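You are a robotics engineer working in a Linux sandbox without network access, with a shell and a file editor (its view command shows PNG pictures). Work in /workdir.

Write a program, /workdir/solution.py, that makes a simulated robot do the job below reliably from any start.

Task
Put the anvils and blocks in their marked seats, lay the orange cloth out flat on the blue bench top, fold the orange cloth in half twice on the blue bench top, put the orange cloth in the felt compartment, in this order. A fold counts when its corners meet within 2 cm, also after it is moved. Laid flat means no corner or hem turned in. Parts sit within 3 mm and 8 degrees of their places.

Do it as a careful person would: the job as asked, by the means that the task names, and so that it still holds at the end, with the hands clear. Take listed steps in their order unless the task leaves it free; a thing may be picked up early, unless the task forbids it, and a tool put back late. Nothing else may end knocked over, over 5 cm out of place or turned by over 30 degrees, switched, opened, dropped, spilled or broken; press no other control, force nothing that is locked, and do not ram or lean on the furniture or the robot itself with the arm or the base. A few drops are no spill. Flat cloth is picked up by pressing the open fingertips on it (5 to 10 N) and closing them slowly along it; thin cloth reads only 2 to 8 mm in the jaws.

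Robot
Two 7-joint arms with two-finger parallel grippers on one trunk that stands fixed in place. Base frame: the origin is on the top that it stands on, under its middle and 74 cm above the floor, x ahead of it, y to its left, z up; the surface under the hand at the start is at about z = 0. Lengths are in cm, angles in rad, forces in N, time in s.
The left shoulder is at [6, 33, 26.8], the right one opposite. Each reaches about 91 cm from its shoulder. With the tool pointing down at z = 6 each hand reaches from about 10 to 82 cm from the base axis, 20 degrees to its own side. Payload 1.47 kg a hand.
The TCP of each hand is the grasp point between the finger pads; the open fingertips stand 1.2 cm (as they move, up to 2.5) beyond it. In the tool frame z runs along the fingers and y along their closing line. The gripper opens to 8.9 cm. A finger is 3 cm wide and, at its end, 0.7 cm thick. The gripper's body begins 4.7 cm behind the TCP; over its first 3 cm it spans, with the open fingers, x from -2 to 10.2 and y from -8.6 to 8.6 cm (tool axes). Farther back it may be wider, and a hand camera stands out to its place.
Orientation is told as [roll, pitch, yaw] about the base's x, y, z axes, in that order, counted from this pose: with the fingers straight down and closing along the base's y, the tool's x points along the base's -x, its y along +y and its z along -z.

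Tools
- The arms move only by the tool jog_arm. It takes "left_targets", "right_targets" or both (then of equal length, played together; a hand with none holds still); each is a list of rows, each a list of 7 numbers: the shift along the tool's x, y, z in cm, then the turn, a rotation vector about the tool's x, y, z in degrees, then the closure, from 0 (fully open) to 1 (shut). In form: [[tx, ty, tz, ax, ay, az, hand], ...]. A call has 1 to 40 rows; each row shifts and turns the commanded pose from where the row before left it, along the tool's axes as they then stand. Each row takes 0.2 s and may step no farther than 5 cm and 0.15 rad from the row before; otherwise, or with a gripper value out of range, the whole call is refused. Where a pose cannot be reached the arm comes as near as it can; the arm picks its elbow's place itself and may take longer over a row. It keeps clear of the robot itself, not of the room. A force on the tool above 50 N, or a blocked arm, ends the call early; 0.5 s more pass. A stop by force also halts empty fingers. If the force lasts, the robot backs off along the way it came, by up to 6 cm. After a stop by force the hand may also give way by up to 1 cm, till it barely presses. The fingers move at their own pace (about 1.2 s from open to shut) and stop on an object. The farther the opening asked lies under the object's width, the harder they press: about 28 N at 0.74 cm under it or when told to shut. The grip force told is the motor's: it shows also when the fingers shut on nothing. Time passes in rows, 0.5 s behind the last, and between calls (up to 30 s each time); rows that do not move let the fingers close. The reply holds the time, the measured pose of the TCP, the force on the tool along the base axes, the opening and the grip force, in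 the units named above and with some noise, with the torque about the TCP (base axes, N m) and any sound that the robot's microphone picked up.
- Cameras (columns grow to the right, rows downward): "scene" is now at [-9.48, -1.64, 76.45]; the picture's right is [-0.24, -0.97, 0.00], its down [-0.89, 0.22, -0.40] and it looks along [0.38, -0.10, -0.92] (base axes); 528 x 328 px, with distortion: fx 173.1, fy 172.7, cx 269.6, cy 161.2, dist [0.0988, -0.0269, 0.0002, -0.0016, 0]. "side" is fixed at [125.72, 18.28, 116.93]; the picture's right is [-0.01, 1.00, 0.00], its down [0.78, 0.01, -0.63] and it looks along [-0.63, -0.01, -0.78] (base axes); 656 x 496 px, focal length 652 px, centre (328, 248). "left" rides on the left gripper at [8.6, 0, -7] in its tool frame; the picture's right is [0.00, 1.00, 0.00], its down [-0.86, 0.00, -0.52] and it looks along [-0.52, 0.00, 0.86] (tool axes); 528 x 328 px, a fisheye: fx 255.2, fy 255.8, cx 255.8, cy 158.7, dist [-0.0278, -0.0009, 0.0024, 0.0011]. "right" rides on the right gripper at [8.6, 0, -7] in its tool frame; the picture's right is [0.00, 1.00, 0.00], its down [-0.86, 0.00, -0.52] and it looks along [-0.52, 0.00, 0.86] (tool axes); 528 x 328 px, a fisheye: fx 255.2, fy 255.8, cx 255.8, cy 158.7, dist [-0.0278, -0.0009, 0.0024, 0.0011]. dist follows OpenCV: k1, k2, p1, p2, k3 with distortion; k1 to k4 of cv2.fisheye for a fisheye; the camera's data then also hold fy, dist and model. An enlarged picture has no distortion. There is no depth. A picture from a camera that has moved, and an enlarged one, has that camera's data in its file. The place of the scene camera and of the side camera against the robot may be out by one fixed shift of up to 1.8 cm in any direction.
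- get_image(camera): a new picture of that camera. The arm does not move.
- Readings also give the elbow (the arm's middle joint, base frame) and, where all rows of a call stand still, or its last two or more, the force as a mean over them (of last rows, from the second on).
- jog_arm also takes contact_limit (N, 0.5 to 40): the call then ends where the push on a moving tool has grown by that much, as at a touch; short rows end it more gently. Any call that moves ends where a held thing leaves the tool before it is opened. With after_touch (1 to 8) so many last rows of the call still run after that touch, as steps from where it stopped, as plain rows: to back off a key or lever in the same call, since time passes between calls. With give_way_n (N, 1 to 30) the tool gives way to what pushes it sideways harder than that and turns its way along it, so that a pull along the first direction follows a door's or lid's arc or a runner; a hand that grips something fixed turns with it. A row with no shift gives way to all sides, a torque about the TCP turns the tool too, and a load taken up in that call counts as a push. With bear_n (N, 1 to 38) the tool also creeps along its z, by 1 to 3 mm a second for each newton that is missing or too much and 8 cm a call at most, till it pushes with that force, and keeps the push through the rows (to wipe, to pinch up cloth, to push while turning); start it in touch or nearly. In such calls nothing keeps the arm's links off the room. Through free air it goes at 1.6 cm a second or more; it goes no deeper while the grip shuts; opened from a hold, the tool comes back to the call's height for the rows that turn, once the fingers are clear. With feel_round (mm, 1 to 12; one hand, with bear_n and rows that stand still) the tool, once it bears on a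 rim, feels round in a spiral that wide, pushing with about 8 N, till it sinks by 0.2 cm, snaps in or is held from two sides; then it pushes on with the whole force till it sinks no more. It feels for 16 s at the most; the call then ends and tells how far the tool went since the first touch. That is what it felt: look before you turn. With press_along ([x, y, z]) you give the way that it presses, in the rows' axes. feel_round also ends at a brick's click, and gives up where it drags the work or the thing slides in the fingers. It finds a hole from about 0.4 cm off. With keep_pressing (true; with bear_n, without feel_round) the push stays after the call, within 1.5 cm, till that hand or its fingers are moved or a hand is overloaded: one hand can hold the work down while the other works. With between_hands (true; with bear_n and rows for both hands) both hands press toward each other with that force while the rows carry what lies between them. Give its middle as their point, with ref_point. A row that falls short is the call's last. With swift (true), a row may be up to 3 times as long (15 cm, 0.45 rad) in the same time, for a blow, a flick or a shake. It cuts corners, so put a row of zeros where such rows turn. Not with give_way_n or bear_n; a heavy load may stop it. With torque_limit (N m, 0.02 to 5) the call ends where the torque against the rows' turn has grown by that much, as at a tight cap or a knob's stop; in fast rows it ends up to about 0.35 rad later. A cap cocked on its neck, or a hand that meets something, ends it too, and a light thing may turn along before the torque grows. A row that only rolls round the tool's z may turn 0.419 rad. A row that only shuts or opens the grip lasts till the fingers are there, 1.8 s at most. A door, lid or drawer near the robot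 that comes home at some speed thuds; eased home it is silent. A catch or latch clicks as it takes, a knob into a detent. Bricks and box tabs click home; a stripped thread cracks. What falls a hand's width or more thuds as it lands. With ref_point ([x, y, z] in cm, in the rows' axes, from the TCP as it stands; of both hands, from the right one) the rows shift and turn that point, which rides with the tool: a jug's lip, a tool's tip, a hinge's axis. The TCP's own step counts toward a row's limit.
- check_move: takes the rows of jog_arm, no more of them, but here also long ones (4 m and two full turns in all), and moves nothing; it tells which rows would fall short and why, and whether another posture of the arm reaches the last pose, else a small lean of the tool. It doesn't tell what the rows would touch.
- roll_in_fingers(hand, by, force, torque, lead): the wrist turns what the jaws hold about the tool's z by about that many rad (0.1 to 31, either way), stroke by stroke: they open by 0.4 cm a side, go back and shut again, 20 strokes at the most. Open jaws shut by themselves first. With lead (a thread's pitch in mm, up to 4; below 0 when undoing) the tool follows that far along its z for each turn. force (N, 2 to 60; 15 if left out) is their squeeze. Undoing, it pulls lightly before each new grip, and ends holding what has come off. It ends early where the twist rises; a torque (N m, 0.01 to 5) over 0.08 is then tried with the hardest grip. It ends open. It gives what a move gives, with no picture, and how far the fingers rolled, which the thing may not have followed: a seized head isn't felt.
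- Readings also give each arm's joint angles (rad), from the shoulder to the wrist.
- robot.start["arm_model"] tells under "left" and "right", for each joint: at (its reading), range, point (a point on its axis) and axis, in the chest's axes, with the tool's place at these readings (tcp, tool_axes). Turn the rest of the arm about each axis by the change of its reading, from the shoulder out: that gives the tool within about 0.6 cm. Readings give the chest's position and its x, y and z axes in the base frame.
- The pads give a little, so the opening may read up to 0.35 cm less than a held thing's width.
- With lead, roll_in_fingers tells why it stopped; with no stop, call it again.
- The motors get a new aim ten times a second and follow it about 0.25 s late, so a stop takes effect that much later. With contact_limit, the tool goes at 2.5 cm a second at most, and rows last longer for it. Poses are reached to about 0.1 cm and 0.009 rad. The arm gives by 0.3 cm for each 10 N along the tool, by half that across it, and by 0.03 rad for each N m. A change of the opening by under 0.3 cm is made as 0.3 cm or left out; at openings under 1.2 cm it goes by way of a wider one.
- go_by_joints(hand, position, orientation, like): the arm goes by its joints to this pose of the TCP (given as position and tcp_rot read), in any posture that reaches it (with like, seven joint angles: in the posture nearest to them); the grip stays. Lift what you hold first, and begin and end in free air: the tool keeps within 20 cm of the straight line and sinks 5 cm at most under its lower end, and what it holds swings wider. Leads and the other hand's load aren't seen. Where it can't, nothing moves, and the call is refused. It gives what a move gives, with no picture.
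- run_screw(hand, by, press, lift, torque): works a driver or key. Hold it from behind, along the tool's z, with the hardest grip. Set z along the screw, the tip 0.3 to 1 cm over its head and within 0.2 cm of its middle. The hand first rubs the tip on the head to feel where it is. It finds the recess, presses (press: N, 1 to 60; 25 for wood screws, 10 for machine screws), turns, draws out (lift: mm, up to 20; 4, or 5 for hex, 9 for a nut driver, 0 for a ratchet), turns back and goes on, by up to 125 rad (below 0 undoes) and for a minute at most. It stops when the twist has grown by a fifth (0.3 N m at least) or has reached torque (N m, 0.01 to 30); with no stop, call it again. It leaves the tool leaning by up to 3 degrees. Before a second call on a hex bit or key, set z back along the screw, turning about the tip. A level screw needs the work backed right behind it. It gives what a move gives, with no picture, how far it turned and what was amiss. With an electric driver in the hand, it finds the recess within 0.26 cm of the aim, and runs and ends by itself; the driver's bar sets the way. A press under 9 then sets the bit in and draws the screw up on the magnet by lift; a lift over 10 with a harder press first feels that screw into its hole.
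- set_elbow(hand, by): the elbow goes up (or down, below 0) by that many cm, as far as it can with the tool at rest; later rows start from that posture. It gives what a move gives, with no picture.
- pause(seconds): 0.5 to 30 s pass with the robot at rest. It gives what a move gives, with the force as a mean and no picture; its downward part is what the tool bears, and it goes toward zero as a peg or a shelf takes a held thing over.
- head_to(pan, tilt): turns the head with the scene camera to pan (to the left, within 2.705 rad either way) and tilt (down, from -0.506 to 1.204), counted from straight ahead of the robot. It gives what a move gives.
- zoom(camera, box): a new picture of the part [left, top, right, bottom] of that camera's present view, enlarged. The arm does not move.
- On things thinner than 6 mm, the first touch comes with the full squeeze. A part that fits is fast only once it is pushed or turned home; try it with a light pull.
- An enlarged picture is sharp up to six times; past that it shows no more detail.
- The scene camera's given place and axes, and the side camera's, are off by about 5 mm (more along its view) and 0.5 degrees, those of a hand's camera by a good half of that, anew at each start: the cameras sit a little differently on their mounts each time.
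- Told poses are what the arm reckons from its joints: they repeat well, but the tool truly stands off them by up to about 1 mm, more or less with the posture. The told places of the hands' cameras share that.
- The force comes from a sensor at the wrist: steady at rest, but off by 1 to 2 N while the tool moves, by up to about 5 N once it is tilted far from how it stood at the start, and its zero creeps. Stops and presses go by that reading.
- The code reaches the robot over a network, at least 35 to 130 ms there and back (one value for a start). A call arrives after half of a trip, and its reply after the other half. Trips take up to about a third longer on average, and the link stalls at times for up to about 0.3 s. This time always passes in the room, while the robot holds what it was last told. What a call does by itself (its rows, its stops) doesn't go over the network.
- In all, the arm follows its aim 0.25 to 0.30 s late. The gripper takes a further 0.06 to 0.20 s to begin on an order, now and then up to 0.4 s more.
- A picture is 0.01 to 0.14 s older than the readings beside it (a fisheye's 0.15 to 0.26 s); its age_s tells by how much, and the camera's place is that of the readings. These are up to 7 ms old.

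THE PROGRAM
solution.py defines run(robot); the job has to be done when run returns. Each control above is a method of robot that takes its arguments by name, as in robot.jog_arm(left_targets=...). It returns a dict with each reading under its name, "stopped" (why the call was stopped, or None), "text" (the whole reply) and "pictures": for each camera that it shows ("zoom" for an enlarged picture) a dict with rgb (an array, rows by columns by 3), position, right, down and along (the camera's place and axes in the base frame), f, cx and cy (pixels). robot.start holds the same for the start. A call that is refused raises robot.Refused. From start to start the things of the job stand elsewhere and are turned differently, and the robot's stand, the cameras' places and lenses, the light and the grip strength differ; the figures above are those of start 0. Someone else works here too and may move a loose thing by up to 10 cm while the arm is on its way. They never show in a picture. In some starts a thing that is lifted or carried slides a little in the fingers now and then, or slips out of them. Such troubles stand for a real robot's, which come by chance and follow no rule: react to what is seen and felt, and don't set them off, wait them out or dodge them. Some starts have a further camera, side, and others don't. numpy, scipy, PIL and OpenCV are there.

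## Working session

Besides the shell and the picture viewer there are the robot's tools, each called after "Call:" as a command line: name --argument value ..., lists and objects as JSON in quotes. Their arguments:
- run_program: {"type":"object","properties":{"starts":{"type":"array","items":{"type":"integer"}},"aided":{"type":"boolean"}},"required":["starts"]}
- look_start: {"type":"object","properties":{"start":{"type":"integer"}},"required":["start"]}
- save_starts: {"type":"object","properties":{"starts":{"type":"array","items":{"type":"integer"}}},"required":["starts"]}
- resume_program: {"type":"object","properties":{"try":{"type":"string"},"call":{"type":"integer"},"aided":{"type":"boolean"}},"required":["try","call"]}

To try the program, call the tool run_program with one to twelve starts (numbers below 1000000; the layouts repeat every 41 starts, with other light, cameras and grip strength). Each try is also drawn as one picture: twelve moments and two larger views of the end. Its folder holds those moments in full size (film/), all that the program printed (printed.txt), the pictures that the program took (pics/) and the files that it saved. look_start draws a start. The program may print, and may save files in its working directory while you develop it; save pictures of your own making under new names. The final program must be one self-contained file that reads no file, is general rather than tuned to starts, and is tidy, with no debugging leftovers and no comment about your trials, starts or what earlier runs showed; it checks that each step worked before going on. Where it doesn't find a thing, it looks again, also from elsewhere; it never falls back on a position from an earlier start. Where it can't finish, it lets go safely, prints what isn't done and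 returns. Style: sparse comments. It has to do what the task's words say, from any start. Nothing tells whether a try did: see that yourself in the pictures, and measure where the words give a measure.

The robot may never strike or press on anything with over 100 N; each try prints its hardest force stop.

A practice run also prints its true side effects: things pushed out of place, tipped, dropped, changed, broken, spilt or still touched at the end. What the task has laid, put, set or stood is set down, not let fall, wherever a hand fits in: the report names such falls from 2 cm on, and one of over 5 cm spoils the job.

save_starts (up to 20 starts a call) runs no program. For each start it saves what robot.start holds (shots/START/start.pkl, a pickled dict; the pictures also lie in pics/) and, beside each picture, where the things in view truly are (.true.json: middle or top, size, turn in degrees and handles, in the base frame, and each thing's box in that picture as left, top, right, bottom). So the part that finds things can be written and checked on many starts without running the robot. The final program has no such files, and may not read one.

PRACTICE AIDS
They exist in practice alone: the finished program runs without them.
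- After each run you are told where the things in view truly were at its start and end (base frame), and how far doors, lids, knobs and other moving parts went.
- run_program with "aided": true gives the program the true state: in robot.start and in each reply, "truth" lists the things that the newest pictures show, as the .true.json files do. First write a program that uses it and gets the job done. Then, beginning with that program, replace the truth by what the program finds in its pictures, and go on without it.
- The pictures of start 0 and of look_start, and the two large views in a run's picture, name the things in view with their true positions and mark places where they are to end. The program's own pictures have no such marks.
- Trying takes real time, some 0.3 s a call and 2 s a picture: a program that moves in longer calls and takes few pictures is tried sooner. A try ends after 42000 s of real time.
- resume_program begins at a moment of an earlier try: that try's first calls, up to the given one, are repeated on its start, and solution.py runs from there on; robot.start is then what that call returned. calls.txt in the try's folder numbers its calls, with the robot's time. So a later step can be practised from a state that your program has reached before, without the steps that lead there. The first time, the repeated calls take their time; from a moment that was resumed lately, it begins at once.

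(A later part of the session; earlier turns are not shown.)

```bash
cd /workdir; cat src/spread.py; cat src/main.py; cat src/devhooks.py src/run_all.py src/run_cloth.py src/run_res.py
```

```text
class Spreading(ClothWork):
    """Opens the cloth out by hanging it up and drawing it out on the bench, again and again."""

    def __init__(self, site):
        super().__init__(site)
        self.trail, self.held, self.steps_done = None, [], 0
        self.deadline = self.rig.state["time"] + PATIENCE

    def trust(self, outline, mark):
        """How likely a mark is at one of the cloth's own corners; the one that hung lowest always is."""
        odds = outline.neatness(mark) - 0.5
        if self.trail is not None:
            odds += 2.5 * np.exp(((outline.at(mark) - outline.points) @ self.trail).min() / 4)
        former = [0.75 * trust for place, trust in self.held if mark == min(outline.marks, key=lambda m: norm(outline.at(m) - place))]
        return max([1 / (1 + np.exp(-odds))] + former)

    def was_held(self, outline, marks):
        return len(self.held) == 2 and all(norm(outline.at(marks) - place).min() < 7 for place, _ in self.held)

    def single_holds(self, outline, marks):
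        """Pinches for the left hand: at those of the marks that look most like corners, else anywhere on the cloth."""
        spots = []
        for trust, mark in sorted(((self.trust(outline, m), m) for m in marks), reverse=True):
            inward = unit(outline.edges(mark).sum(0))
            spots.append((trust, outline.at(mark) + inward * 5.8, -inward))
        inner = [p for p in Plan(outline.middle, 15, 2.5).points.reshape(-1, 3) if outline.depth(p) > 2]
        for point in sorted(inner, key=outline.depth, reverse=True):
            spots += [(0, at_height(point, z), way) for z in (0, FELT[2]) for way in (self.along, self.across)]
        for (trust, mouth, outward), camera in product(spots, (1, -1)):
            if outline.depth(mouth) > 1:
                hold = Hold(self.rig, {"left": (mouth, outward)}, [camera], GAPE)
                hold.trusts = {"left": trust}
                debug("note", hold, "D", trust, self.site.case.inv()(mouth))
                yield hold.lay(self.place(15, 16), self.way(48), 36, 43)

    def corner_pinch(self, outline, mark, leaving, chord, sense, depth):
        """The pinch next to a mark on the edge that leaves it."""
        along = level(heading(chord) + np.clip(wrap(heading(leaving) - heading(chord)), -0.6, 0.6))
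        inward = np.cross(UP, along) * sense
        for shift in np.arange(FINGER_IN - 0.2, 7, 0.5):
            mouth = outline.at(mark) + along * shift + inward * depth
            if outline.depth(mouth) > 0.4:
                break
        return mouth, -inward

    def edge_holds(self, outline, first, last, gape):
        """The ways to take the outline's stretch between two marks by its ends."""
        chord = outline.at(last) - outline.at(first)
        pinches = [self.corner_pinch(outline, first, outline.edges(first)[0], chord, 1, gape + ON_HEM),
                   self.corner_pinch(outline, last, outline.edges(last)[1], -chord, -1, gape + ON_HEM)]
        for order, cameras in product((1, -1), ((1, 1), (-1, 1), (1, -1))):
            hold = Hold(self.rig, dict(zip(HANDS, pinches[::order])), cameras, gape)
            hold.trusts = {h: self.trust(outline, mark) for h, mark in zip(HANDS, (first, last)[::order])}
            yield hold

    def over_brink(self, hold, outward, drop, end):
        """Plan to hang the cloth beside the bench and to draw it up over the edge, which wipes its lower hem straight."""
        hold.descent = [hold.at(self.place(0, self.brink + by), z, outward) for by, z in ((-5, drop), (-5, drop - 8), (4, 0.7 * drop - 5))] + end
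        return hold.hang(hold.at(self.place(0, self.brink - 2), drop + 4, outward))

    def on_bench(self, hold):
        forward, overhang = -hold.side * self.across, max(hold.span + 2 * FINGER_IN - CLOTH_SIDE, 0)
        drop = np.hypot(CLOTH_SIDE - hold.depth, CLOTH_SIDE - hold.span)
        return hold.lay(self.place(overhang / 2, 1) + 14 * forward, forward, drop, 35)

    def rough_holds(self, outline, gape):
        """Two-handed holds on a cloth that is still doubled, those first that are most likely on one hem."""
        trust, edges = {m: self.trust(outline, m) for m in outline.marks}, []
        for a, b in product(outline.marks, repeat=2):
            length, way = outline.length(a, b), len(outline.stretch(a, b)) * outline.STEP
            if 17 < length < CLOTH_SIDE + 2 and way < min(1.5 * length, CLOTH_SIDE + 9) and max(trust[a], trust[b]) > 0.4:
                whole = np.exp(-((CLOTH_SIDE - length) / 7) ** 2 - outline.waviness(a, b) / 3)
                if not self.was_held(outline, (a, b)):
                    edges.append((trust[a] + trust[b] + max(trust[a], trust[b]) + 1.2 * whole, a, b))
        for merit, a, b in sorted(edges, reverse=True):
            if merit > max(edges)[0] - 0.9:
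                for hold in self.edge_holds(outline, a, b, gape):
                    hold.neat = min(outline.neatness(a), outline.neatness(b)) > 0.3 and outline.length(a, b) > CLOTH_SIDE - 2.5
                    edge = hold.neat and hold.side < 0
                    debug("note", hold, "R" + "-+"[int(hold.side < 0)] + "e" * int(edge), merit, hold.trusts, self.site.case.inv()(outline.at([a, b]))[:, :2].ravel(), hold.span, max(edges)[0])
                    yield self.ironed(hold) if edge else self.on_bench(hold)

    def ironed(self, hold):
        outward = -hold.side * self.across
        return self.over_brink(hold, outward, CLOTH_SIDE - hold.depth, [hold.at(self.place(0, v), z, outward) for v, z in ((5, 4), (12, 2.5))])

    def hem_holds(self, outline, tries):
        """Holds on a hem of a cloth that lies nearly open. Taking the hem next to the case turns it a quarter round each time."""
        options = []
        for side in outline.sides:
            neatness = min(outline.neatness(side[0]), outline.neatness(side[1]), 1)
            merit = neatness - 0.6 * max(abs(outline.length(*side) - CLOTH_SIDE) - 1.4, 0) - 0.8 * outline.facing(*side) @ self.along
            for hold in self.edge_holds(outline, *side, GAPE):
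                hold.neat = True
                options.append((max(merit, -1) + 0.01 * merit - (0.3 * hold.side + 0.9 * self.was_held(outline, side)) * tries, hold))
        for merit, hold in sorted(options, key=lambda option: -option[0]):
            if hold.side < 0:
                debug("note", hold, "He", merit, np.degrees(hold.station[3] - heading(self.along)), hold.span)
                yield self.ironed(hold)
            debug("note", hold, "H" + "-+"[int(hold.side < 0)], merit, np.degrees(hold.station[3] - heading(self.along)), hold.span)
            yield self.on_bench(hold)

    def tighten(self, hold):
        """Draw the hands apart until the cloth is taut between them or a whole hem long."""
        rig, full = self.rig, CLOTH_SIDE - 2 * FINGER_IN
        if len(hold.pinching) == 2 and hold.span < full - 0.6:
            hold.span = full
            taut = not self.follow(hold, [hold.station], contact_limit=3.5)
            tips = [rig.pose(h)([0, 0, tip_reach(0)]) for h in HANDS]
            hold.span = norm(tips[0] - tips[1]) - 0.5 * taut
            debug("tightened", taut, hold.span, {h: (rig.force(h), rig.width(h)) for h in HANDS})

    def lay_out(self, hold):
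        debug("ACT", *hold.note)
        self.pinch(hold)
        self.trail, self.held = None, []
        single = max(self.rig.width(h) for h in hold.hands) < 2.5 * LAYER
        self.carry(hold, hold.rise[:-1])
        self.tighten(hold)
        self.carry(hold, hold.rise[-1:] + hold.descent)
        if hold.neat and single:
            self.land(hold)
            self.unpinch(hold, hold.gape + 1)
        else:
            self.follow(hold, glide([hold.station, hold.at(hold.station[:3] - 0.6 * level(hold.station[3]), 1.3)]))
            self.let_go()
        self.trail = unit(at_height(hold.rise[-1] - hold.station, 0))
        self.held = [(hold.mouth(h, hold.station) - 3 * self.trail, trust) for h, trust in hold.trusts.items()]
        self.last_seen = hold.station[:3] + (12 if len(hold.hands) == 1 else 9) * self.trail

    def spread(self, usable):
        """Lay the cloth out until it is flat and usable gives a hold on it.

        Layers that keep clinging together are parted by narrower pinches, then by one far from the edges.
        """
        doubled, opened, stuck, smoothed = 0, 0, 0, False
        while self.rig.state["time"] < self.deadline:
            outline, bluntest = self.look(), np.pi if smoothed else 2.1
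            hold = outline.is_flat(bluntest) and usable(outline)
            if hold:
                return hold
            faults = outline.faulty_corners(bluntest)
            smoothed = outline.share > 0.92 and 0 < len(faults) < 3 and max(cut for *_, cut in faults) < 3.5 and not smoothed
            if not smoothed:
                stuck = stuck % 6 + 1 if outline.share < 0.52 else 0
                if outline.share > 0.76:
                    opened += 1
                    hold = opened <= 6 and self.first_feasible(self.hem_holds(outline, opened))
                elif (outline.share > 0.3 or self.held) and stuck < 6:
                    doubled += 1
                    hold = doubled <= 5 and self.first_feasible(self.rough_holds(outline, 4.0 if stuck < 4 else 3.2))
                if not hold:
                    doubled, opened, hold = 0, 0, self.first_feasible(self.single_holds(outline, outline.marks if stuck < 6 else []))
                if not hold:
                    raise Trouble("the cloth is out of reach")
            try:
                if hold:
                    self.lay_out(hold)
                else:
                    for corner, outward, cut in faults:
                        self.pat("left", corner - 1.2 * outward, outward, np.clip(2 * cut + 0.5, 3, 6))
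            except (Trouble, self.rig.robot.Refused) as trouble:
                self.recover(trouble)
        raise Trouble("the cloth would not lie as it should")

    def recover(self, trouble):
        print(f"{trouble}; trying again")
        debug("TROUBLE", str(trouble))
        self.let_go()


CLOTH_STEPS = ["laying the cloth out flat", "folding it twice", "putting it in the felt compartment"]


def stand_clear(rig):
    """Set down whatever is still held, open the hands and park them."""
    for hand in HANDS:
        try:
            if rig.state[hand + "_finger_force"] > 5:
                tool = rig.pose(hand)
                rig.move({hand: Pose(at_height(tool.p, min(tool.p[2], 4)), tool.R)}, step=0.5, contact_limit=5)
                rig.grip(hand, rig.width(hand) + 1.5, rows=4, rest=2)
            rig.park(hand)
        except (Trouble, rig.robot.Refused) as trouble:
            print(trouble)


def run(robot):
    rig, folding, undone = Rig(robot), None, ["seating the anvils and blocks"] + CLOTH_STEPS
    debug("begin", rig)
    try:
        site = Site(rig)
        Seating(site).run()
        undone = CLOTH_STEPS
        folding = Folding(site)
        folding.run()
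        print("The parts are seated and the folded cloth is in the felt compartment.")
    except Exception as trouble:
        debug("CRASH", traceback.format_exc()[-900:])
        print(f"Stopped: {trouble}. Not done: {', '.join(undone[folding.steps_done if folding else 0:])}.")
    stand_clear(rig)
    debug("ACT", "DONE", fold_error(15))


import pickle, time, traceback
np.set_printoptions(precision=2, suppress=True, linewidth=250)
V = {}
DEV = dict(t0=time.time(), n=0, rig=None, limit=1500, log=open("log.txt", "w"))
TN = {'flat anvil': 'flat anvil', 'vee anvil': 'vee anvil', 'steel block': 'steel hardness block', 'brass block': 'brass hardness block'}


def plain(x):
    if isinstance(x, View):
        return dict(kind="view", rgb=x.rgb, told=plain(x.told), pose=plain(x.pose), f=x.f, centre=x.centre, lens=x.lens,
                    fingers=[(s.half, plain(s.pose), s.round) for s in x.fingers])
    if isinstance(x, Pose):
        return dict(kind="pose", p=x.p, R=x.R)
    if isinstance(x, dict):
        return {k: plain(v) for k, v in x.items()}
    if isinstance(x, (list, tuple)):
        return [plain(v) for v in x]
    return x


def truth(name):
    for t in DEV["rig"].state.get("truth") or []:
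        if t["name"] == TN.get(name, name):
            return t


def keep(tag, **items):
    DEV["n"] += 1
    rig = DEV["rig"]
    items.update(truth=rig.state.get("truth"), tools={h: rig.pose(h) for h in HANDS})
    pickle.dump(plain(items), open(f"d{DEV['n']:03d}_{tag.replace(' ', '_')}.pkl", "wb"))
    return f"#{DEV['n']}"


def debug(tag, *a):
    if tag == "begin":
        DEV.update(rig=a[0], t0=time.time())
        return
    if tag == "note":
        a[0].note = a[1:]
        return
    if tag == "open corner":
        job, corner, outward = a
        rig = job.rig
        debug("hand", dict(keep=1, view=rig.close_up("right", corner, 6)), cloth_truth(job), fold_error(15))
        return
    if tag == "found":
        job, views = a
        a = [keep(tag, views=views, parts=job.parts, case=job.site.case)]
        a += [(n[:3], job.site.case.inv()(p.p), round(np.degrees(tilt_of(p.R)))) for n, p in job.parts.items()]
    elif tag == "peek":
        a = [keep(tag, view=peek(a[0], a[1])), *a[2:], cloth_truth(a[0])]
    elif len(a) == 5 and isinstance(a[1], View):
        name, view, before, after, agreement = a
        t = truth(name)
        a = [keep(tag, name=name, view=view, before=before, after=after), name, "shift", after.p - before.p,
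             "turn", np.degrees(rotvec(after.R @ before.R.T)), agreement]
        if t and tag != "seat row":
            a += ["seen-true", after.p - t["centre"], "tilt", np.degrees(tilt_of(after.R)), t["tilt"], "yaw", t["yaw"]]
    elif a and isinstance(a[0], dict) and a[0].pop("keep", 0):
        a = [keep(tag, **a[0]), *a[1:]]
    sim = DEV["rig"].state.get("time", 0) if DEV["rig"] else 0
    text = " ".join(f"{x:.2f}" if isinstance(x, float) else str(x) for x in a).replace("array", "").replace("\n", " | ")
    print(f"[{sim:.0f} {time.time() - DEV['t0']:.0f}] {tag}: {text}", file=DEV["log"], flush=True)
    if time.time() - DEV["t0"] > DEV["limit"]:
        DEV["limit"] = 1e9
        raise OutOfTime()


class OutOfTime(BaseException):
    pass


def start_number(robot):
    return {(36.9, 28.0, 36.0): 0, (38.7, 25.4, 28.2): 1, (41.9, 19.7, 29.9): 2, (44.3, 29.9, 25.5): 3, (35.0, 30.2, 35.0): 4, (42.1, 32.0, 29.1): 5, (32.9, 21.2, 36.1): 6, (42.1, 33.0, 25.8): 7, (38.8, 25.3, 30.4): 8, (47.7, 39.8, 27.7): 9, (37.1, 27.6, 36.2): 10, (39.1, 24.6, 32.8): 11, (39.8, 23.7, 29.6): 12, (37.8, 26.8, 30.9): 13, (50.3, 32.8, 28.1): 14, (44.3, 29.8, 31.8): 15, (39.1, 24.7, 28.7): 16, (37.3, 27.4, 30.6): 17, (37.9, 26.5, 32.2): 18, (42.1, 32.8, 27.7): 19, (51.4, 42.1, 31.3): 20, (43.1, 35.1, 28.6): 21, (42.6, 18.0, 28.6): 22, (39.9, 33.6, 29.7): 23, (41.9, 27.6, 28.2): 24, (39.2, 30.9, 27.6): 25, (36.4, 28.4, 31.4): 26, (41.1, 34.0, 28.0): 27, (49.8, 37.1, 35.6): 28, (50.0, 35.0, 30.5): 29}.get(tuple(round(float(x), 1) for x in robot.start["left_position"]), -1)


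def cloth_truth(job):
    t = truth("orange cloth")
    return t and (np.round(job.site.case.inv()(t["own_corners"]), 1).tolist(), t["top_z"], t.get("lies_open"))


def fold_error(length):
    t = truth("orange cloth")
    if not t:
        return None
    c = np.array(t["own_corners"])
    d = norm(c[:, None] - c)
    return "ERR", round(float(d.max() if length < 20 else min(max(d[0, 1], d[2, 3]), max(d[0, 3], d[1, 2]))), 2)


def peek(job, point):
    rig = job.rig
    camera = "side" if "side" in rig.robot.start["pictures"] else "scene"
    wide = View(rig.robot.start["pictures"][camera])
    point = at_height(point, point[2] * 0.55)
    half = wide.f[0] * 21 / norm(point - wide.pose.p)
    m = np.clip(wide.project(point), half, wide.size - 1 - half)
    reply = rig.note(rig.robot.zoom(camera=camera, box=np.round([*(m - half), *(m + half)]).astype(int).tolist()))
    return View(reply["pictures"]["zoom"])


whole_job, _apart = run, Folding.corners_apart


def corners_apart(self, stacks):
    apart, t = _apart(self, stacks), truth("orange cloth")
    if t:
        c = np.array(t["own_corners"])
        near = {h: c[norm(c - s[0]) < 10] for h, s in stacks.items()}
        true = [h for h, n in near.items() if (norm(n[:, None] - n).max() > 2 if len(n) else h in apart and not DEV.get("again"))]
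        DEV["again"] = bool(true) and not DEV.get("again")
        debug("GATE", apart, true)
        return true
    return apart


Folding.corners_apart = corners_apart


def run(robot):
    DEV["limit"] = 10500
    try:
        whole_job(robot)
    except OutOfTime:
        debug("CRASH", "OutOfTime")


whole_job, _apart = run, Folding.corners_apart
Seating.run = Seating.take_in = lambda *a: None


def corners_apart(self, stacks):
    apart, t = _apart(self, stacks), truth("orange cloth")
    if t:
        c = np.array(t["own_corners"])
        near = {h: c[norm(c - s[0]) < 10] for h, s in stacks.items()}
        true = [h for h, n in near.items() if (norm(n[:, None] - n).max() > 2 if len(n) else h in apart and not DEV.get("again"))]
        DEV["again"] = bool(true) and not DEV.get("again")
        debug("GATE", apart, true)
        return true
    return apart


Folding.corners_apart = corners_apart


def run(robot):
    DEV["limit"] = 5000
    try:
        whole_job(robot)
    except OutOfTime:
        debug("CRASH", "OutOfTime")


def known_site(rig, log):
    import re
    site = Site.__new__(Site)
    site.rig = rig
    for line in open(log):
        if "calibrated:" in line:
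            x = [float(v) for v in re.findall(r"-?\d+\.?\d*(?:e-?\d+)?", line.split("calibrated:")[1])]
            rig.mount["left" if " left " in line else "right"] = Pose(x[:3], turn(np.radians(x[3:6])))
            site.case = Pose(x[6:9], turn(UP * np.radians(x[9])))
    b = site.bench = Bench.__new__(Bench)
    b.plan = Plan(site.case.p, 85, .5)
    q = site.case.inv()(b.plan.points)
    b.map = clearance((abs(q[..., 0] - 15.1) < 60) & (abs(q[..., 1] - 9.1) < 35.5), .5)
    return site


def run(robot):
    rig = DEV["rig"] = Rig(robot)
    DEV.update(limit=1500, t0=time.time())
    queue = open("/workdir/queue.txt").read().strip().split("\n")
    open("/workdir/queue.txt", "w").write("\n".join(queue[1:] or queue))
    source, stages, options = queue[0].split(" ", 2)
    V.update(eval("dict(" + options + ")"))
    debug("V", queue[0])
    robot.start["pictures"] = {}
    for camera in ("side", "scene"):
        try:
            robot.start["pictures"][camera] = robot.get_image(camera=camera)["pictures"][camera]
        except Exception:
            pass
    try:
        job = Folding(known_site(rig, f"/workdir/runs/{source}/log.txt"))
        job.last_seen = job.site.case([32, 0, 0])
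        outline = job.look(25 if "1" in stages else 20, 0.3)
        if "1" in stages:
            outline = job.first_fold(job.first_feasible(job.first_holds(outline)))
        if "2" in stages:
            outline = job.second_fold(outline)
        if "s" in stages:
            job.stow(outline)
    except (Exception, OutOfTime):
        debug("CRASH", traceback.format_exc()[-900:])
```

```bash
cd /workdir; cat src/base.py
```

```text
from itertools import combinations, product

import cv2
import numpy as np
from scipy import ndimage
from scipy.optimize import least_squares
from scipy.spatial.transform import Rotation

HANDS = ("left", "right")
OTHER = {"left": "right", "right": "left"}
SIDE = {"left": 1, "right": -1}
UP = np.array([0.0, 0.0, 1.0])
TOOL_DOWN = np.diag([-1.0, 1.0, -1.0])
CAMERA_AT = np.array([8.6, 0.0, -7.0])
CAMERA_TILT = np.radians(31.1)
FULL_OPEN = 8.9


class Trouble(Exception):
    """A step did not work out."""


def unit(v):
    v = np.asarray(v, float)
    return v / np.maximum(np.linalg.norm(v, axis=-1, keepdims=True), 1e-12)


def norm(v):
    return np.linalg.norm(v, axis=-1)


def turn(rotvec):
    return Rotation.from_rotvec(rotvec).as_matrix()


def rotvec(R):
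    return Rotation.from_matrix(R).as_rotvec()


def heading(v):
    return np.arctan2(v[1], v[0])


def level(angle):
    return np.array([np.cos(angle), np.sin(angle), 0.0])


def wrap(angle):
    return (angle + np.pi) % (2 * np.pi) - np.pi


def at_height(p, z):
    return np.array([p[0], p[1], z], float)


class Pose:
    def __init__(self, p=(0, 0, 0), R=np.eye(3)):
        self.p, self.R = np.array(p, float), np.array(R, float)

    def __call__(self, points):
        return np.asarray(points, float) @ self.R.T + self.p

    def __matmul__(self, other):
        return Pose(self(other.p), self.R @ other.R)

    def inv(self):
        return Pose(-self.R.T @ self.p, self.R.T)

    def shifted(self, by):
        return Pose(self.p + by, self.R)


def tip_reach(width):
    """How far the fingertips stand beyond the TCP; they swing on 5.5 cm links."""
    return np.sqrt(5.5 ** 2 - (3.55 - (FULL_OPEN - width) / 2) ** 2) - 3.0


def tool_axes(yaw, lean=(0, 0, 0)):
    """Tool turned by yaw, with its fingers leaning from straight down toward the level vector lean (rad)."""
    return turn(np.cross(lean, UP)) @ turn(UP * yaw) @ TOOL_DOWN


def tool_yaw(R):
    return np.arctan2(-R[1, 0] - R[0, 1], R[1, 1] - R[0, 0])


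def tool_lean(R):
    return unit(at_height(R[:, 2], 0)) * (np.pi - tilt_of(R))


def tilt_of(R):
    return np.arccos(np.clip(R[2, 2], -1, 1))


class View:
    """A picture with its camera."""

    def __init__(self, picture, mount=Pose(), fingers=()):
        self.rgb, self.fingers, self.tone = picture["rgb"], fingers, None
        axes = np.array([picture["right"], picture["down"], picture["along"]], float).T
        self.told = Pose(picture["position"], Rotation.from_matrix(axes).as_matrix())
        self.pose = self.told @ mount
        self.f = np.array([picture["f"], picture.get("fy", picture["f"])], float)
        self.centre = np.array([picture["cx"], picture["cy"]], float)
        self.size = np.array(self.rgb.shape[1::-1])
        self.lens = None
        if picture.get("model"):
            k = picture["dist"]
            if picture["model"] == "fisheye":
                a = np.linspace(0, 1.5, 400)
                self.lens = np.tan(a), a * (1 + k[0] * a ** 2 + k[1] * a ** 4 + k[2] * a ** 6 + k[3] * a ** 8)
            else:
                r = np.linspace(0, 1.9, 400)
                self.lens = r, np.maximum.accumulate(r * (1 + k[0] * r ** 2 + k[1] * r ** 4 + k[4] * r ** 6))

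    def project(self, points):
        q = (np.asarray(points, float) - self.pose.p) @ self.pose.R
        xy = q[..., :2] / np.maximum(q[..., 2:], 1e-3)
        if self.lens:
            r = np.maximum(norm(xy), 1e-9)
            xy = xy * (np.interp(r, *self.lens, right=50) / r)[..., None]
        return xy * self.f + self.centre

    def rays(self, pixels):
        xy = (np.asarray(pixels, float) - self.centre) / self.f
        if self.lens:
            r = np.maximum(norm(xy), 1e-9)
            xy = xy * (np.interp(r, *self.lens[::-1]) / r)[..., None]
        return unit(np.concatenate([xy, np.ones_like(xy[..., :1])], -1) @ self.pose.R.T)

    def on_level(self, pixels, z):
        d = self.rays(pixels)
        return self.pose.p + d * (z - self.pose.p[2]) / np.minimum(d[..., 2:], -1e-3)

    def inside(self, pixels, margin=0):
        return np.all((pixels >= margin) & (pixels <= self.size - 1 - margin), -1)


class Rig:
    """The two arms and their cameras, moved by poses in the base frame."""

    def __init__(self, robot):
        self.robot = robot
        self.state = dict(robot.start)
        self.opening = {h: self.width(h) if self.state[h + "_finger_force"] < 5 else 0.0 for h in HANDS}
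        self.mount = {h: Pose() for h in (*HANDS, "scene", "side")}
        self.shoulder = {"left": np.array([6, 33, 26.8]), "right": np.array([6, -33, 26.8])}
        self.lens = {}

    def note(self, reply):
        self.state.update(reply)
        return reply

    def pose(self, hand):
        R = Rotation.from_euler("xyz", self.state[hand + "_tcp_rot"]).as_matrix() @ TOOL_DOWN
        return Pose(self.state[hand + "_position"], R)

    def width(self, hand):
        return self.state[hand + "_width"]

    def force(self, hand):
        return np.array(self.state[hand + "_ft_force"], float)

    def fingers(self):
        return [solid.placed(self.pose(h)) for h in HANDS for solid in gripper_solids(self.width(h))]

    def last_joint(self, hand):
        return self.state[hand + "_joint angles"][6] * SIDE[hand]

    def wrist_turn(self, hand, pose):
        """The tool's yaw counted from the middle of the last joint's range."""
        return wrap(tool_yaw(pose.R) - heading(pose([0, 0, -25]) - self.shoulder[hand]) - np.pi)

    def path(self, hand, goals, step, swing, counts=None):
        """Poses from the present one through the goals, never turning the wrist through its stop."""
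        start = self.pose(hand)
        twist = self.last_joint(hand) + wrap(self.wrist_turn(hand, start) - self.last_joint(hand))
        legs = []
        for i, goal in enumerate(goals):
            yaw0, lean0, lean1 = tool_yaw(start.R), tool_lean(start.R), tool_lean(goal.R)
            spin = wrap(tool_yaw(goal.R) - yaw0)
            change = self.wrist_turn(hand, goal) - twist
            if abs(spin) > 0.3 or norm(goal.p - start.p) > 15:
                spin = change + wrap(spin - change)
            twist += spin + wrap(change - spin)
            n = counts[i] if counts else int(max(1, np.ceil(norm(goal.p - start.p) / step),
                                                 np.ceil(np.hypot(spin, 1.3 * norm(lean1 - lean0)) / swing)))
            legs.append([Pose(start.p + (goal.p - start.p) * s, tool_axes(yaw0 + spin * s, lean0 + (lean1 - lean0) * s))
                         for s in np.arange(1, n + 1) / n])
            start = goal
        return legs

    def rows(self, start, poses, openings):
        out = []
        for pose, opening in zip(poses, openings):
            step = start.inv() @ pose
            closure = float(np.clip(1 - opening / FULL_OPEN, 0, 1))
            out.append([*step.p.tolist(), *np.degrees(rotvec(step.R)).tolist(), closure])
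            start = pose
        return out

    def jog(self, rows, **options):
        for i in range(0, len(next(iter(rows.values()))), 40):
            reply = self.note(self.robot.jog_arm(**{h + "_targets": r[i:i + 40] for h, r in rows.items()}, **options))
            debug("jog", {h: self.pose(h).p for h in rows}, (reply["stopped"] or "")[:90], [l[:300] for l in reply["text"].split("\n") if "out of reach" in l] or "")
            if reply["stopped"] or "out of reach" in reply["text"]:
                return False
        return True

    def move(self, goals, opening=None, step=4.0, swing=0.125, rest=0, **options):
        """Take each hand in goals through its poses, together; tells whether they came through."""
        goals = {h: [g] if isinstance(g, Pose) else list(g) for h, g in goals.items()}
        counts = np.max([[len(leg) for leg in self.path(h, g, step, swing)] for h, g in goals.items()], 0).tolist()
        rows = {}
        for h, g in goals.items():
            poses = sum(self.path(h, g, step, swing, counts), []) + g[-1:] * rest
            self.opening[h] = self.opening[h] if opening is None else opening
            rows[h] = self.rows(self.pose(h), poses, [self.opening[h]] * len(poses))
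        return self.jog(rows, **options)

    def stroke(self, shifts, openings, **options):
        """Shift the hands from where they were last sent, a row for each shift, so that a push is kept up."""
        rows = {}
        for h, way in shifts.items():
            widths = openings[h] if isinstance(openings, dict) else openings
            rows[h] = self.rows(self.pose(h), [self.pose(h).shifted(by) for by in way], widths)
            self.opening[h] = widths[-1]
        return self.jog(rows, **options)

    def route(self, hand, goal, height=16.0):
        """Up, across and down to the goal."""
        ends = self.pose(hand), goal
        return [Pose(at_height(end.p, max(end.p[2], height)), end.R) for end in ends] + [goal]

    def travel(self, hand, goal, opening=None):
        if self.move({hand: self.route(hand, goal)}, opening, rest=2):
            return
        if not self.state["stopped"]:
            self.unbend(hand)
        if not self.move({hand: self.route(hand, goal, 22)}, opening, rest=2):
            raise Trouble(f"the {hand} hand was stopped on its way")

    def repose(self, hand, pose):
        """Go to the pose by the joints, into the posture with the elbow up."""
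        like = [-SIDE[hand] * heading(pose.p - self.shoulder[hand]), 0.3, 0, 2, 0, 1.2, SIDE[hand] * self.wrist_turn(hand, pose)]
        try:
            self.note(self.robot.go_by_joints(hand=hand, position=pose.p.tolist(), like=list(map(float, like)),
                                              orientation=Rotation.from_matrix(pose.R @ TOOL_DOWN).as_euler("xyz").tolist()))
            debug("reposed", hand, self.state[hand + "_joint angles"], self.state["stopped"])
        except self.robot.Refused as refusal:
            print(refusal)

    def unbend(self, hand):
        """Bring an arm that has run out of reach back to an easy place."""
        out = at_height(self.pose(hand).p - self.shoulder[hand], 0)
        self.repose(hand, Pose(self.shoulder[hand] + unit(out) * np.clip(norm(out) - 10, 30, 50), tool_axes(heading(out) + np.pi)))

    def park(self, hand):
        outward = 0.7 * SIDE[hand]
        place = self.shoulder[hand] + 30 * level(outward) + 2 * UP
        if norm(self.pose(hand).p - place) > 3:
            self.travel(hand, Pose(place, tool_axes(outward + np.pi + np.clip(self.last_joint(hand), -2.4, 2.4))))

    def reaches(self, hand, goals):
        poses = sum(self.path(hand, goals, 12.0, 0.5), [])
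        try:
            reply = self.robot.check_move(**{hand + "_targets": self.rows(self.pose(hand), poses, [4.0] * len(poses))})
        except self.robot.Refused as refusal:
            debug("refused", str(refusal))
            return False
        debug("check", reply["text"][:300])
        return "fall short" not in reply["text"]

    def grip(self, hand, opening, rows=1, rest=0):
        openings = np.linspace(self.opening[hand], opening, rows + 1)[1:].tolist() + [opening] * rest
        return self.stroke({hand: np.zeros((len(openings), 3))}, openings)

    def picture(self, camera):
        picture = self.note(self.robot.get_image(camera=camera))["pictures"][camera]
        view = View(picture, self.mount[camera], self.fingers())
        if camera in HANDS:
            self.lens[camera] = View(picture)
            self.lens[camera].pose = self.pose(camera).inv() @ view.told
        return view

    def close_up(self, hand, point, radius):
        """An enlarged picture of a ball round the point."""
        if hand not in self.lens:
            self.picture(hand)
        lens = self.lens[hand]
        q = self.pose(hand).inv()(point)
        half = min(lens.f[0] * np.arctan(radius / norm(q - lens.pose.p)), lens.size[1] / 2 - 1)
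        middle = np.clip(lens.project(q), half, lens.size - 1 - half)
        box = np.round([*(middle - half), *(middle + half)]).astype(int).tolist()
        picture = self.note(self.robot.zoom(camera=hand, box=box))["pictures"]["zoom"]
        return View(picture, self.mount[hand], self.fingers())


def camera_pose(target, distance, yaw, slant=0.0):
    """Tool pose whose camera looks at target, heading yaw, slant rad up from straight down."""
    R = tool_axes(yaw, level(yaw) * (slant - CAMERA_TILT))
    sight = level(yaw) * np.sin(slant) - UP * np.cos(slant)
    return Pose(np.asarray(target) - sight * distance - R @ CAMERA_AT, R)


def tips_at(point, R, width=0.0):
    return Pose(np.asarray(point) - R[:, 2] * tip_reach(width), R)
```

```bash
cd /workdir; cat t23.py; python t23.py 037; cat helds.py; grep -v " jog:" runs/037_start108/log.txt | grep -n "ACT: f1" | head
```

```text
import sys,re,numpy as np,ast,glob
np.set_printoptions(precision=1,suppress=True)
for run in sys.argv[1:]:
  for fn in sorted(glob.glob(f'runs/{run}_start*/log.txt')):
    L=[l.split('] ',1)[-1] for l in open(fn).read().split('\n') if ' jog:' not in l]
    for i,t in enumerate(L):
        if t.startswith('ACT: f1'):
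            j=next((k for k in range(i+1,len(L)) if L[k].startswith(('FOLDED','TROUBLE'))),len(L)); rows=L[i:j]
            cs=[k for k,r in enumerate(rows) if r.startswith('corner')]
            if len(cs)<2: continue
            T=lambda r:np.array(ast.literal_eval(re.search(r'\((\[\[.*?\]\]), ',r)[1]))
            C=T(rows[cs[-1]]); o=np.argsort(C[:,2]); ids=sorted(o[:2],key=lambda i:C[i,0])+sorted(o[2:],key=lambda i:C[i,0])
            S=[T(r)[ids] for r in rows[cs[-1]:] if '([[' in r and not r.startswith('hand')]
            if len(S)<3: continue
            A,B,E=S[0],S[1],S[2]
            print(run,re.search(r'start(\d+)',fn)[1].rjust(3),'apex du %.1f'%((A[2,0]+A[3,0]-A[0,0]-A[1,0])/2),'bottom dv',(E-A)[:2,1],'top-bottom0',(E[2:]-A[:2])[:,:2].ravel(),'near',(E[2]-E[0]),'far',(E[3]-E[1]))
037 103 apex du -1.1 bottom dv [-1.7 -1. ] top-bottom0 [ 0.2 -2.4  0.5 -0.2] near [ 0.3 -0.7  0.1] far [ 0.4  0.8 -0.1]
037 103 apex du 0.8 bottom dv [-0.3 -0.6] top-bottom0 [ 0.9 -1.   0.7 -0.1] near [ 0.9 -0.7 -0.1] far [ 0.9  0.5 -0.3]
037 107 apex du 0.7 bottom dv [ 0.1 -0.8] top-bottom0 [ 0.7 -0.4  0.8 -0.2] near [ 0.8 -0.5  0.3] far [0.7 0.6 0. ]
037 107 apex du 0.0 bottom dv [-1.1 -1. ] top-bottom0 [ 0.9 -0.8  0.9  0.1] near [0.6 0.3 0.6] far [0.4 1.1 0. ]
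037 107 apex du 0.3 bottom dv [ 0.2 -1.1] top-bottom0 [ 0.7 -0.3  0.5 -0.1] near [ 0.6 -0.5  0. ] far [0.4 1.  1. ]
037 108 apex du -2.2 bottom dv [-3.2 -2.1] top-bottom0 [ 0.1 -1.4 -1.2 -1.7] near [-0.8  1.8  0.3] far [-2.1  0.4  1.1]
037 108 apex du -3.1 bottom dv [-3.  -1.1] top-bottom0 [ 0.3 -1.3  0.1 -2.1] near [-0.8  1.7  0.4] far [-0.7 -1.   0.9]
037 108 apex du -0.4 bottom dv [-3.5 -0.6] top-bottom0 [ 0.4 -1.4  0.8 -0.2] near [-0.2  2.1  0.3] far [0.5 0.4 0.1]
037 108 apex du -0.1 bottom dv [-3.9 -1.1] top-bottom0 [ 0.6 -1.5  0.6 -0.4] near [-0.5  2.4  0.2] far [0.6 0.7 0.2]
037 108 apex du -0.3 bottom dv [-3.6 -0.5] top-bottom0 [ 0.4 -1.3  0.6 -0.4] near [-0.5  2.3  0.2] far [0.2 0.1 0.4]
037 108 apex du 0.1 bottom dv [-4.7 -0.2] top-bottom0 [ 0.6 -1.5  0.8  0. ] near [0.  3.2 0.3] far [0.3 0.2 0.3]
037 108 apex du 0.6 bottom dv [ 0.1 -0.6] top-bottom0 [ 1.2 -1.3  0.9  0.2] near [ 1.5 -1.4  0.6] far [0.9 0.8 0. ]
037 108 apex du -0.3 bottom dv [ 0.2 -1.2] top-bottom0 [ 0.7 -0.7  0.8  0.2] near [ 0.7 -0.9  0.1] far [0.7 1.4 0. ]
037 110 apex du -0.1 bottom dv [-0.2 -0.7] top-bottom0 [ 0.5 -0.9  0.8 -0.1] near [ 0.6 -0.7  0.5] far [0.6 0.6 0. ]
037 110 apex du 1.3 bottom dv [-1.  1.] top-bottom0 [ 1.  -0.7  1.7  5.9] near [0.7 0.3 0. ] far [0.6 4.9 0. ]
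037 110 apex du -0.8 bottom dv [ 0.  -1.2] top-bottom0 [ 1.   0.2  0.3 -0.1] near [0.9 0.2 0.1] far [0.3 1.1 0.1]
037 110 apex du 0.9 bottom dv [-0.7 -0.6] top-bottom0 [ 1.  -0.8  1.1  0. ] near [ 0.9 -0.1  0.1] far [1.3 0.6 0.2]
037 111 apex du -2.3 bottom dv [-2.4 -2.9] top-bottom0 [ 0.1 -1.3 -1.7 -2. ] near [-0.6  1.1  0.1] far [-2.   0.9  0.9]
037 111 apex du -0.8 bottom dv [-3.6 -0.7] top-bottom0 [ 0.9 -3.2  0.5 -1.1] near [0.4 0.4 0.1] far [ 0.1 -0.4  0.7]
037 111 apex du -0.6 bottom dv [ 0. -1.] top-bottom0 [ 0.6 -1.   0.7 -0.3] near [ 0.9 -1.   0.1] far [0.6 0.7 0. ]
037 111 apex du -1.7 bottom dv [ 0.  -0.9] top-bottom0 [ 0.6 -0.8  0.  -0.2] near [ 0.7 -0.8  0.1] far [-0.3  0.7  0.1]
037 111 apex du -1.0 bottom dv [ 0.3 -1.2] top-bottom0 [-0.1 -0.6  1.  -0.1] near [ 0.2 -0.9  0.1] far [0.9 1.1 0.1]
037  82 apex du 0.0 bottom dv [ 0.8 -1.2] top-bottom0 [ 0.4 -0.3  1.3 -0.5] near [ 0.6 -1.1  0.2] far [1.  0.7 0.6]
037  82 apex du -0.6 bottom dv [-0.7 -0.4] top-bottom0 [ 0.  -0.9  0.7  0.1] near [ 0.  -0.2  0.2] far [0.4 0.5 0. ]
037  83 apex du -0.1 bottom dv [ 0.1 -1.1] top-bottom0 [ 0.5 -0.5  0.8 -0.2] near [ 0.8 -0.6  0.2] far [0.5 0.9 0.1]
037  83 apex du -0.1 bottom dv [-0.5 -1.3] top-bottom0 [ 0.6 -0.7  0.4  0.1] near [ 1.2 -0.2  0. ] far [0.4 1.4 0.2]
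037  84 apex du -0.4 bottom dv [-0.2 -0.5] top-bottom0 [ 0.6 -0.3  0.5  0.1] near [ 0.9 -0.1  0. ] far [0.4 0.6 0.1]
037  84 apex du -0.5 bottom dv [-0.5 -1. ] top-bottom0 [-0.3 -0.7  0.8 -0.2] near [-0.2 -0.2  0.1] far [0.5 0.8 0. ]
037  84 apex du -1.1 bottom dv [ 0.5 -1.3] top-bottom0 [-0.1 -0.3  0.7 -0.5] near [-0.2 -0.8  0. ] far [0.7 0.8 0. ]
037  84 apex du -1.0 bottom dv [-4.5 -0.4] top-bottom0 [ 1.1 -3.4  0.4  0. ] near [0.2 1.1 0.5] far [-0.1  0.4  0.1]
037  96 apex du 0.2 bottom dv [-0.1 -0.7] top-bottom0 [ 0.3 -0.7  0.3  0. ] near [ 0.3 -0.6  0.1] far [0.3 0.7 0.6]
037  96 apex du 0.5 bottom dv [-1.2 -0.5] top-bottom0 [ 0.4 -1.   0.   0.5] near [0.5 0.2 0.1] far [0.1 1.  0.1]
037  97 apex du 0.2 bottom dv [-0.5 -1.1] top-bottom0 [ 0.6 -0.7  0.9 -0.4] near [ 0.7 -0.2  0.1] far [0.8 0.7 0.2]
037  97 apex du 0.5 bottom dv [-2.1 -1.3] top-bottom0 [ 0.2 -2.3  0.5 -0.6] near [ 0.3 -0.2  0.6] far [0.3 0.7 0. ]
037  98 apex du -0.0 bottom dv [-0.7 -0.9] top-bottom0 [ 0.8 -1.1  0.8  0. ] near [ 0.5 -0.4  0. ] far [0.8 0.9 0. ]
037  98 apex du 0.4 bottom dv [-1.  -2.2] top-bottom0 [ 0.5 -1.   0.9 -0.4] near [0.6 0.  0.2] far [0.9 1.8 0. ]
037  98 apex du -0.2 bottom dv [-0.4 -1.4] top-bottom0 [ 0.5 -0.7 -0.3 -0.5] near [ 0.8 -0.3  0.5] far [-0.4  0.9  1.7]
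037  98 apex du -0.8 bottom dv [-0.1 -0.9] top-bottom0 [ 0.2 -0.7 -0.1  0. ] near [ 0.5 -0.6  0.2] far [-0.4  0.9  0.2]
"""helds.py run cols size s:n,n,n ..."""
from dev import *
import cv2
run,cols,size=map(int,sys.argv[1:4]); ims=[]
for a in sys.argv[4:]:
    s,ns=a.split(':')
    for n in ns.split(','):
        f=glob.glob(f'runs/{run:03d}_start{s}/d{int(n):03d}_*.pkl')
        im=cv2.resize(pickle.load(open(f[0],'rb'))['view']['rgb'][...,::-1],(size,size),interpolation=cv2.INTER_AREA) if f else np.zeros((size,size,3),np.uint8)
        cv2.putText(im,f'{s}#{n}',(2,12),0,.45,(0,255,255),1); ims.append(im)
ims+=[np.zeros_like(ims[0])]*(-len(ims)%cols)
cv2.imwrite('pics/m.png',np.vstack([np.hstack(ims[i:i+cols]) for i in range(0,len(ims),cols)]))
115:[374 1035] ACT: f1
158:[510 1507] ACT: f1
166:[531 1574] ACT: f1
203:[631 1909] ACT: f1
239:[728 2125] ACT: f1
279:[856 2441] ACT: f1
314:[953 2670] ACT: f1
378:[1153 3170] ACT: f1
444:[1356 3690] ACT: f1
```

```bash
cd /workdir; grep -v " jog:" runs/037_start108/log.txt | sed -n '203,222p;239,256p' | cut -c1-260; cat seq.py
```

```text
[631 1909] ACT: f1
[637 1915] down: {'left': (([-0.5,  0.3,  3.4]), ([ 0.09,  0.04, -0.03])), 'right': (([-0.7, -0.4,  1.9]), ([ 0.03,  0.13, -0.  ]))} [np.float64(-0.6), np.float64(-0.4)]
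[640 1924] closed: 4.10 [(0.22, 4.5), (0.22, 7.3)]
[642 1930] pinched: [0.22, 0.22] [0.01, 0.01]
[645 1944] peek: #70 [0.22, 0.22] ([[49.8, -29.4, 3.7], [49.2, -30.5, 30.1], [17.5, -29.8, 28.6], [18.8, -28.4, 3.1]], 31.8, 0.08)
[651 1966] peek: #71 [0.22, 0.22] ([[48.2, -5.0, 0.1], [48.2, 13.2, 10.7], [16.5, 13.4, 10.6], [17.2, -5.0, 0.1]], 13.6, 0.63)
[651 1967] corner: #72 left [48.33 -5.04  0.  ] 0.32 0.26 0.40 0.23 ([[48.2, -5.0, 0.1], [48.2, 13.2, 10.7], [16.5, 13.4, 10.6], [17.2, -5.0, 0.1]], 13.6, 0.63)
[651 1969] corner: #73 right [17.22 -4.96  0.  ] 0.25 -0.34 0.49 0.31 ([[48.2, -5.0, 0.1], [48.2, 13.2, 10.7], [16.5, 13.4, 10.6], [17.2, -5.0, 0.1]], 13.6, 0.63)
[651 1969] square: -0.09 0.56
[655 1983] peek: #74 [0.22, 0.22] ([[48.4, -5.1, 0.1], [48.9, -1.8, 0.8], [17.2, -2.3, 0.7], [17.2, -4.7, 0.1]], 3.6, 0.47)
[657 1992] down: {'left': (([-0.7, -0.8,  4.3]), ([-0.03, -0.09, -0.02])), 'right': (([ 0.4, -0.6,  3.7]), ([-0.02,  0.06,  0.  ]))} [np.float64(-0.5), np.float64(-0.4)]
[666 2009] front: #75 left 2 SPREAD 0.57 ('ERR', 2.08) ([[48.5, -5.6, 0.1], [49.0, -5.2, 0.2], [17.6, -6.4, 0.4], [17.8, -8.5, 0.1]], 2.1, 0.47)
[666 2010] front: #76 right 1 SPREAD 0.00 ('ERR', 2.08) ([[48.5, -5.6, 0.1], [49.0, -5.2, 0.2], [17.6, -6.4, 0.4], [17.8, -8.5, 0.1]], 2.1, 0.47)
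[666 2010] GATE: [] ['right']
[674 2016] reposed: right [0.499, -0.098, 0.005, 2.206, 0.0, 1.031, -1.077] None
[674 2017] ACT: i [17.92 -4.26  0.22]
[680 2025] down: {'right': (([-0.4, -0.8,  0.9]), ([-0.12, -0.02, -0.01]))} [np.float64(-0.5)]
[691 2038] front: #77 left 2 SPREAD 0.43 ('ERR', 0.79) ([[48.6, -5.5, 0.1], [49.0, -5.4, 0.3], [18.1, -7.9, 0.4], [17.7, -8.6, 0.1]], 2.2, 0.47)
[691 2039] front: #78 right 2 SPREAD 3.01 ('ERR', 0.79) ([[48.6, -5.5, 0.1], [49.0, -5.4, 0.3], [18.1, -7.9, 0.4], [17.7, -8.6, 0.1]], 2.2, 0.47)
[691 2039] GATE: ['right'] []
[728 2125] ACT: f1
[735 2132] down: {'left': (([-0.7,  0.4,  2.6]), ([-0.02,  0.01, -0.02])), 'right': (([-0.6, -0.8,  2.9]), ([-0.02,  0.06, -0.  ]))} [np.float64(-0.7), np.float64(-0.6)]
[737 2141] closed: 4.10 [(0.5, 6.1), (0.22, 6.4)]
[739 2145] pinched: [0.22, 0.22] [0.0, 0.01]
[742 2159] peek: #84 [0.22, 0.22] ([[49.8, -29.8, 3.8], [49.3, -30.2, 29.8], [17.5, -29.7, 28.4], [18.8, -27.6, 3.3]], 31.6, 0.09)
[748 2183] peek: #85 [0.22, 0.22] ([[47.9, -5.3, 0.1], [48.1, 13.3, 10.7], [16.5, 13.5, 10.6], [16.8, -4.9, 0.1]], 13.7, 0.65)
[748 2184] corner: #86 left [47.8  -5.27  0.  ] 0.55 -0.27 0.12 0.19 ([[47.9, -5.3, 0.1], [48.1, 13.3, 10.7], [16.5, 13.5, 10.6], [16.8, -4.9, 0.1]], 13.7, 0.65)
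[748 2186] corner: #87 right [16.78 -4.92  0.  ] 0.20 0.09 0.58 0.42 ([[47.9, -5.3, 0.1], [48.1, 13.3, 10.7], [16.5, 13.5, 10.6], [16.8, -4.9, 0.1]], 13.7, 0.65)
[748 2186] square: -0.18 0.06
[752 2199] peek: #88 [0.22, 0.22] ([[47.9, -5.6, 0.1], [48.4, -2.0, 0.7], [17.1, -2.1, 0.6], [16.8, -4.7, 0.1]], 3.7, 0.47)
[754 2207] down: {'left': (([-0.5, -0.5,  4.4]), ([-0.03, -0.06, -0.02])), 'right': (([-0.4, -1. ,  3.2]), ([-0.02,  0.12, -0.01]))} [np.float64(-0.6), np.float64(-0.7)]
[762 2224] front: #89 left 2 SPREAD 0.89 ('ERR', 2.48) ([[47.9, -6.4, 0.1], [48.5, -5.7, 0.3], [17.4, -6.4, 0.3], [17.9, -8.8, 0.1]], 2.4, 0.47)
[762 2225] front: #90 right 1 SPREAD 0.00 ('ERR', 2.48) ([[47.9, -6.4, 0.1], [48.5, -5.7, 0.3], [17.4, -6.4, 0.3], [17.9, -8.8, 0.1]], 2.4, 0.47)
[762 2225] GATE: [] ['right']
[769 2230] ACT: i [17.49 -4.21  0.22]
[775 2240] down: {'right': (([-0.3,  0. ,  1.4]), ([-0.08, -0.07, -0.01]))} [np.float64(-0.8)]
[786 2257] front: #91 left 2 SPREAD 0.74 ('ERR', 2.61) ([[47.3, -6.2, 0.1], [46.9, -6.4, 0.4], [16.1, -7.5, 0.3], [17.1, -9.9, 0.1]], 2.4, 0.46)
[786 2258] front: #92 right 1 SPREAD 0.00 ('ERR', 2.61) ([[47.3, -6.2, 0.1], [46.9, -6.4, 0.4], [16.1, -7.5, 0.3], [17.1, -9.9, 0.1]], 2.4, 0.46)
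"""seq.py run : one line per start with the cloth actions and the share lying open after each"""
import sys,glob,re
for f in sorted(glob.glob(f'runs/{int(sys.argv[1]):03d}_start*/log.txt'),key=lambda f:int(re.search(r'start(\d+)',f)[1])):
    o=[]
    for l in open(f):
        t=l.split('] ',1)[1]
        if t.startswith('look'):
            m=re.search(r'#(\d+) (\d+)',t); o.append(f'{int(m[2])//10}')
        elif t.startswith('draw out'): o.append('D')
        elif t.startswith('spread'): o.append('S')
        elif t.startswith('ACT'): o.append(t.split()[1])
        elif t.startswith('TROUBLE'): o.append('!'+''.join(w[0] for w in t.split()[2:]))
        elif t.startswith(('FOLDED','STOWED')): o.append(t[0]+'='+t.split()[-1].strip(')'))
        elif 'out of reach' in t and not t.startswith('CRASH'): o.append('short')
        elif t.startswith('CRASH') and 'OutOfTime' not in t: o.append('CRASH')
    print(re.search(r'start(\d+)',f)[1]+':',' '.join(o))
```

```bash
cd /workdir; python helds.py 37 4 380 108:69,70,71,74,75,76,84,88; grep -v " jog:" runs/037_start108/log.txt | sed -n '200,202p' | cut -c1-400
```

```text
[622 1891] peek: #68 [0.22, 0.22] ([[49.0, 12.5, 0.9], [48.6, -14.2, 1.1], [17.1, -14.2, 0.1], [17.9, 13.5, 1.3]], 4.0, 0.87)
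[624 1898] down: {'left': (([-0.7,  0.5,  2.8]), ([-0.05,  0.02, -0.03])), 'right': (([-0.9, -0.4,  2. ]), ([ 0.05,  0.13, -0.02]))} [np.float64(-0.7), np.float64(-0.4)]
[631 1909] look: #69 974.34 [[30.3, 31.2, 31.3, 31.0], [0.4, 0.3, 0.3, 0.4], [1.8, 1.7, 1.7, 1.7]] ([[48.9, 17.1, 0.1], [48.6, -14.2, 1.0], [17.1, -14.3, 0.1], [17.7, 16.5, 0.6]], 1.0, 0.98)
```

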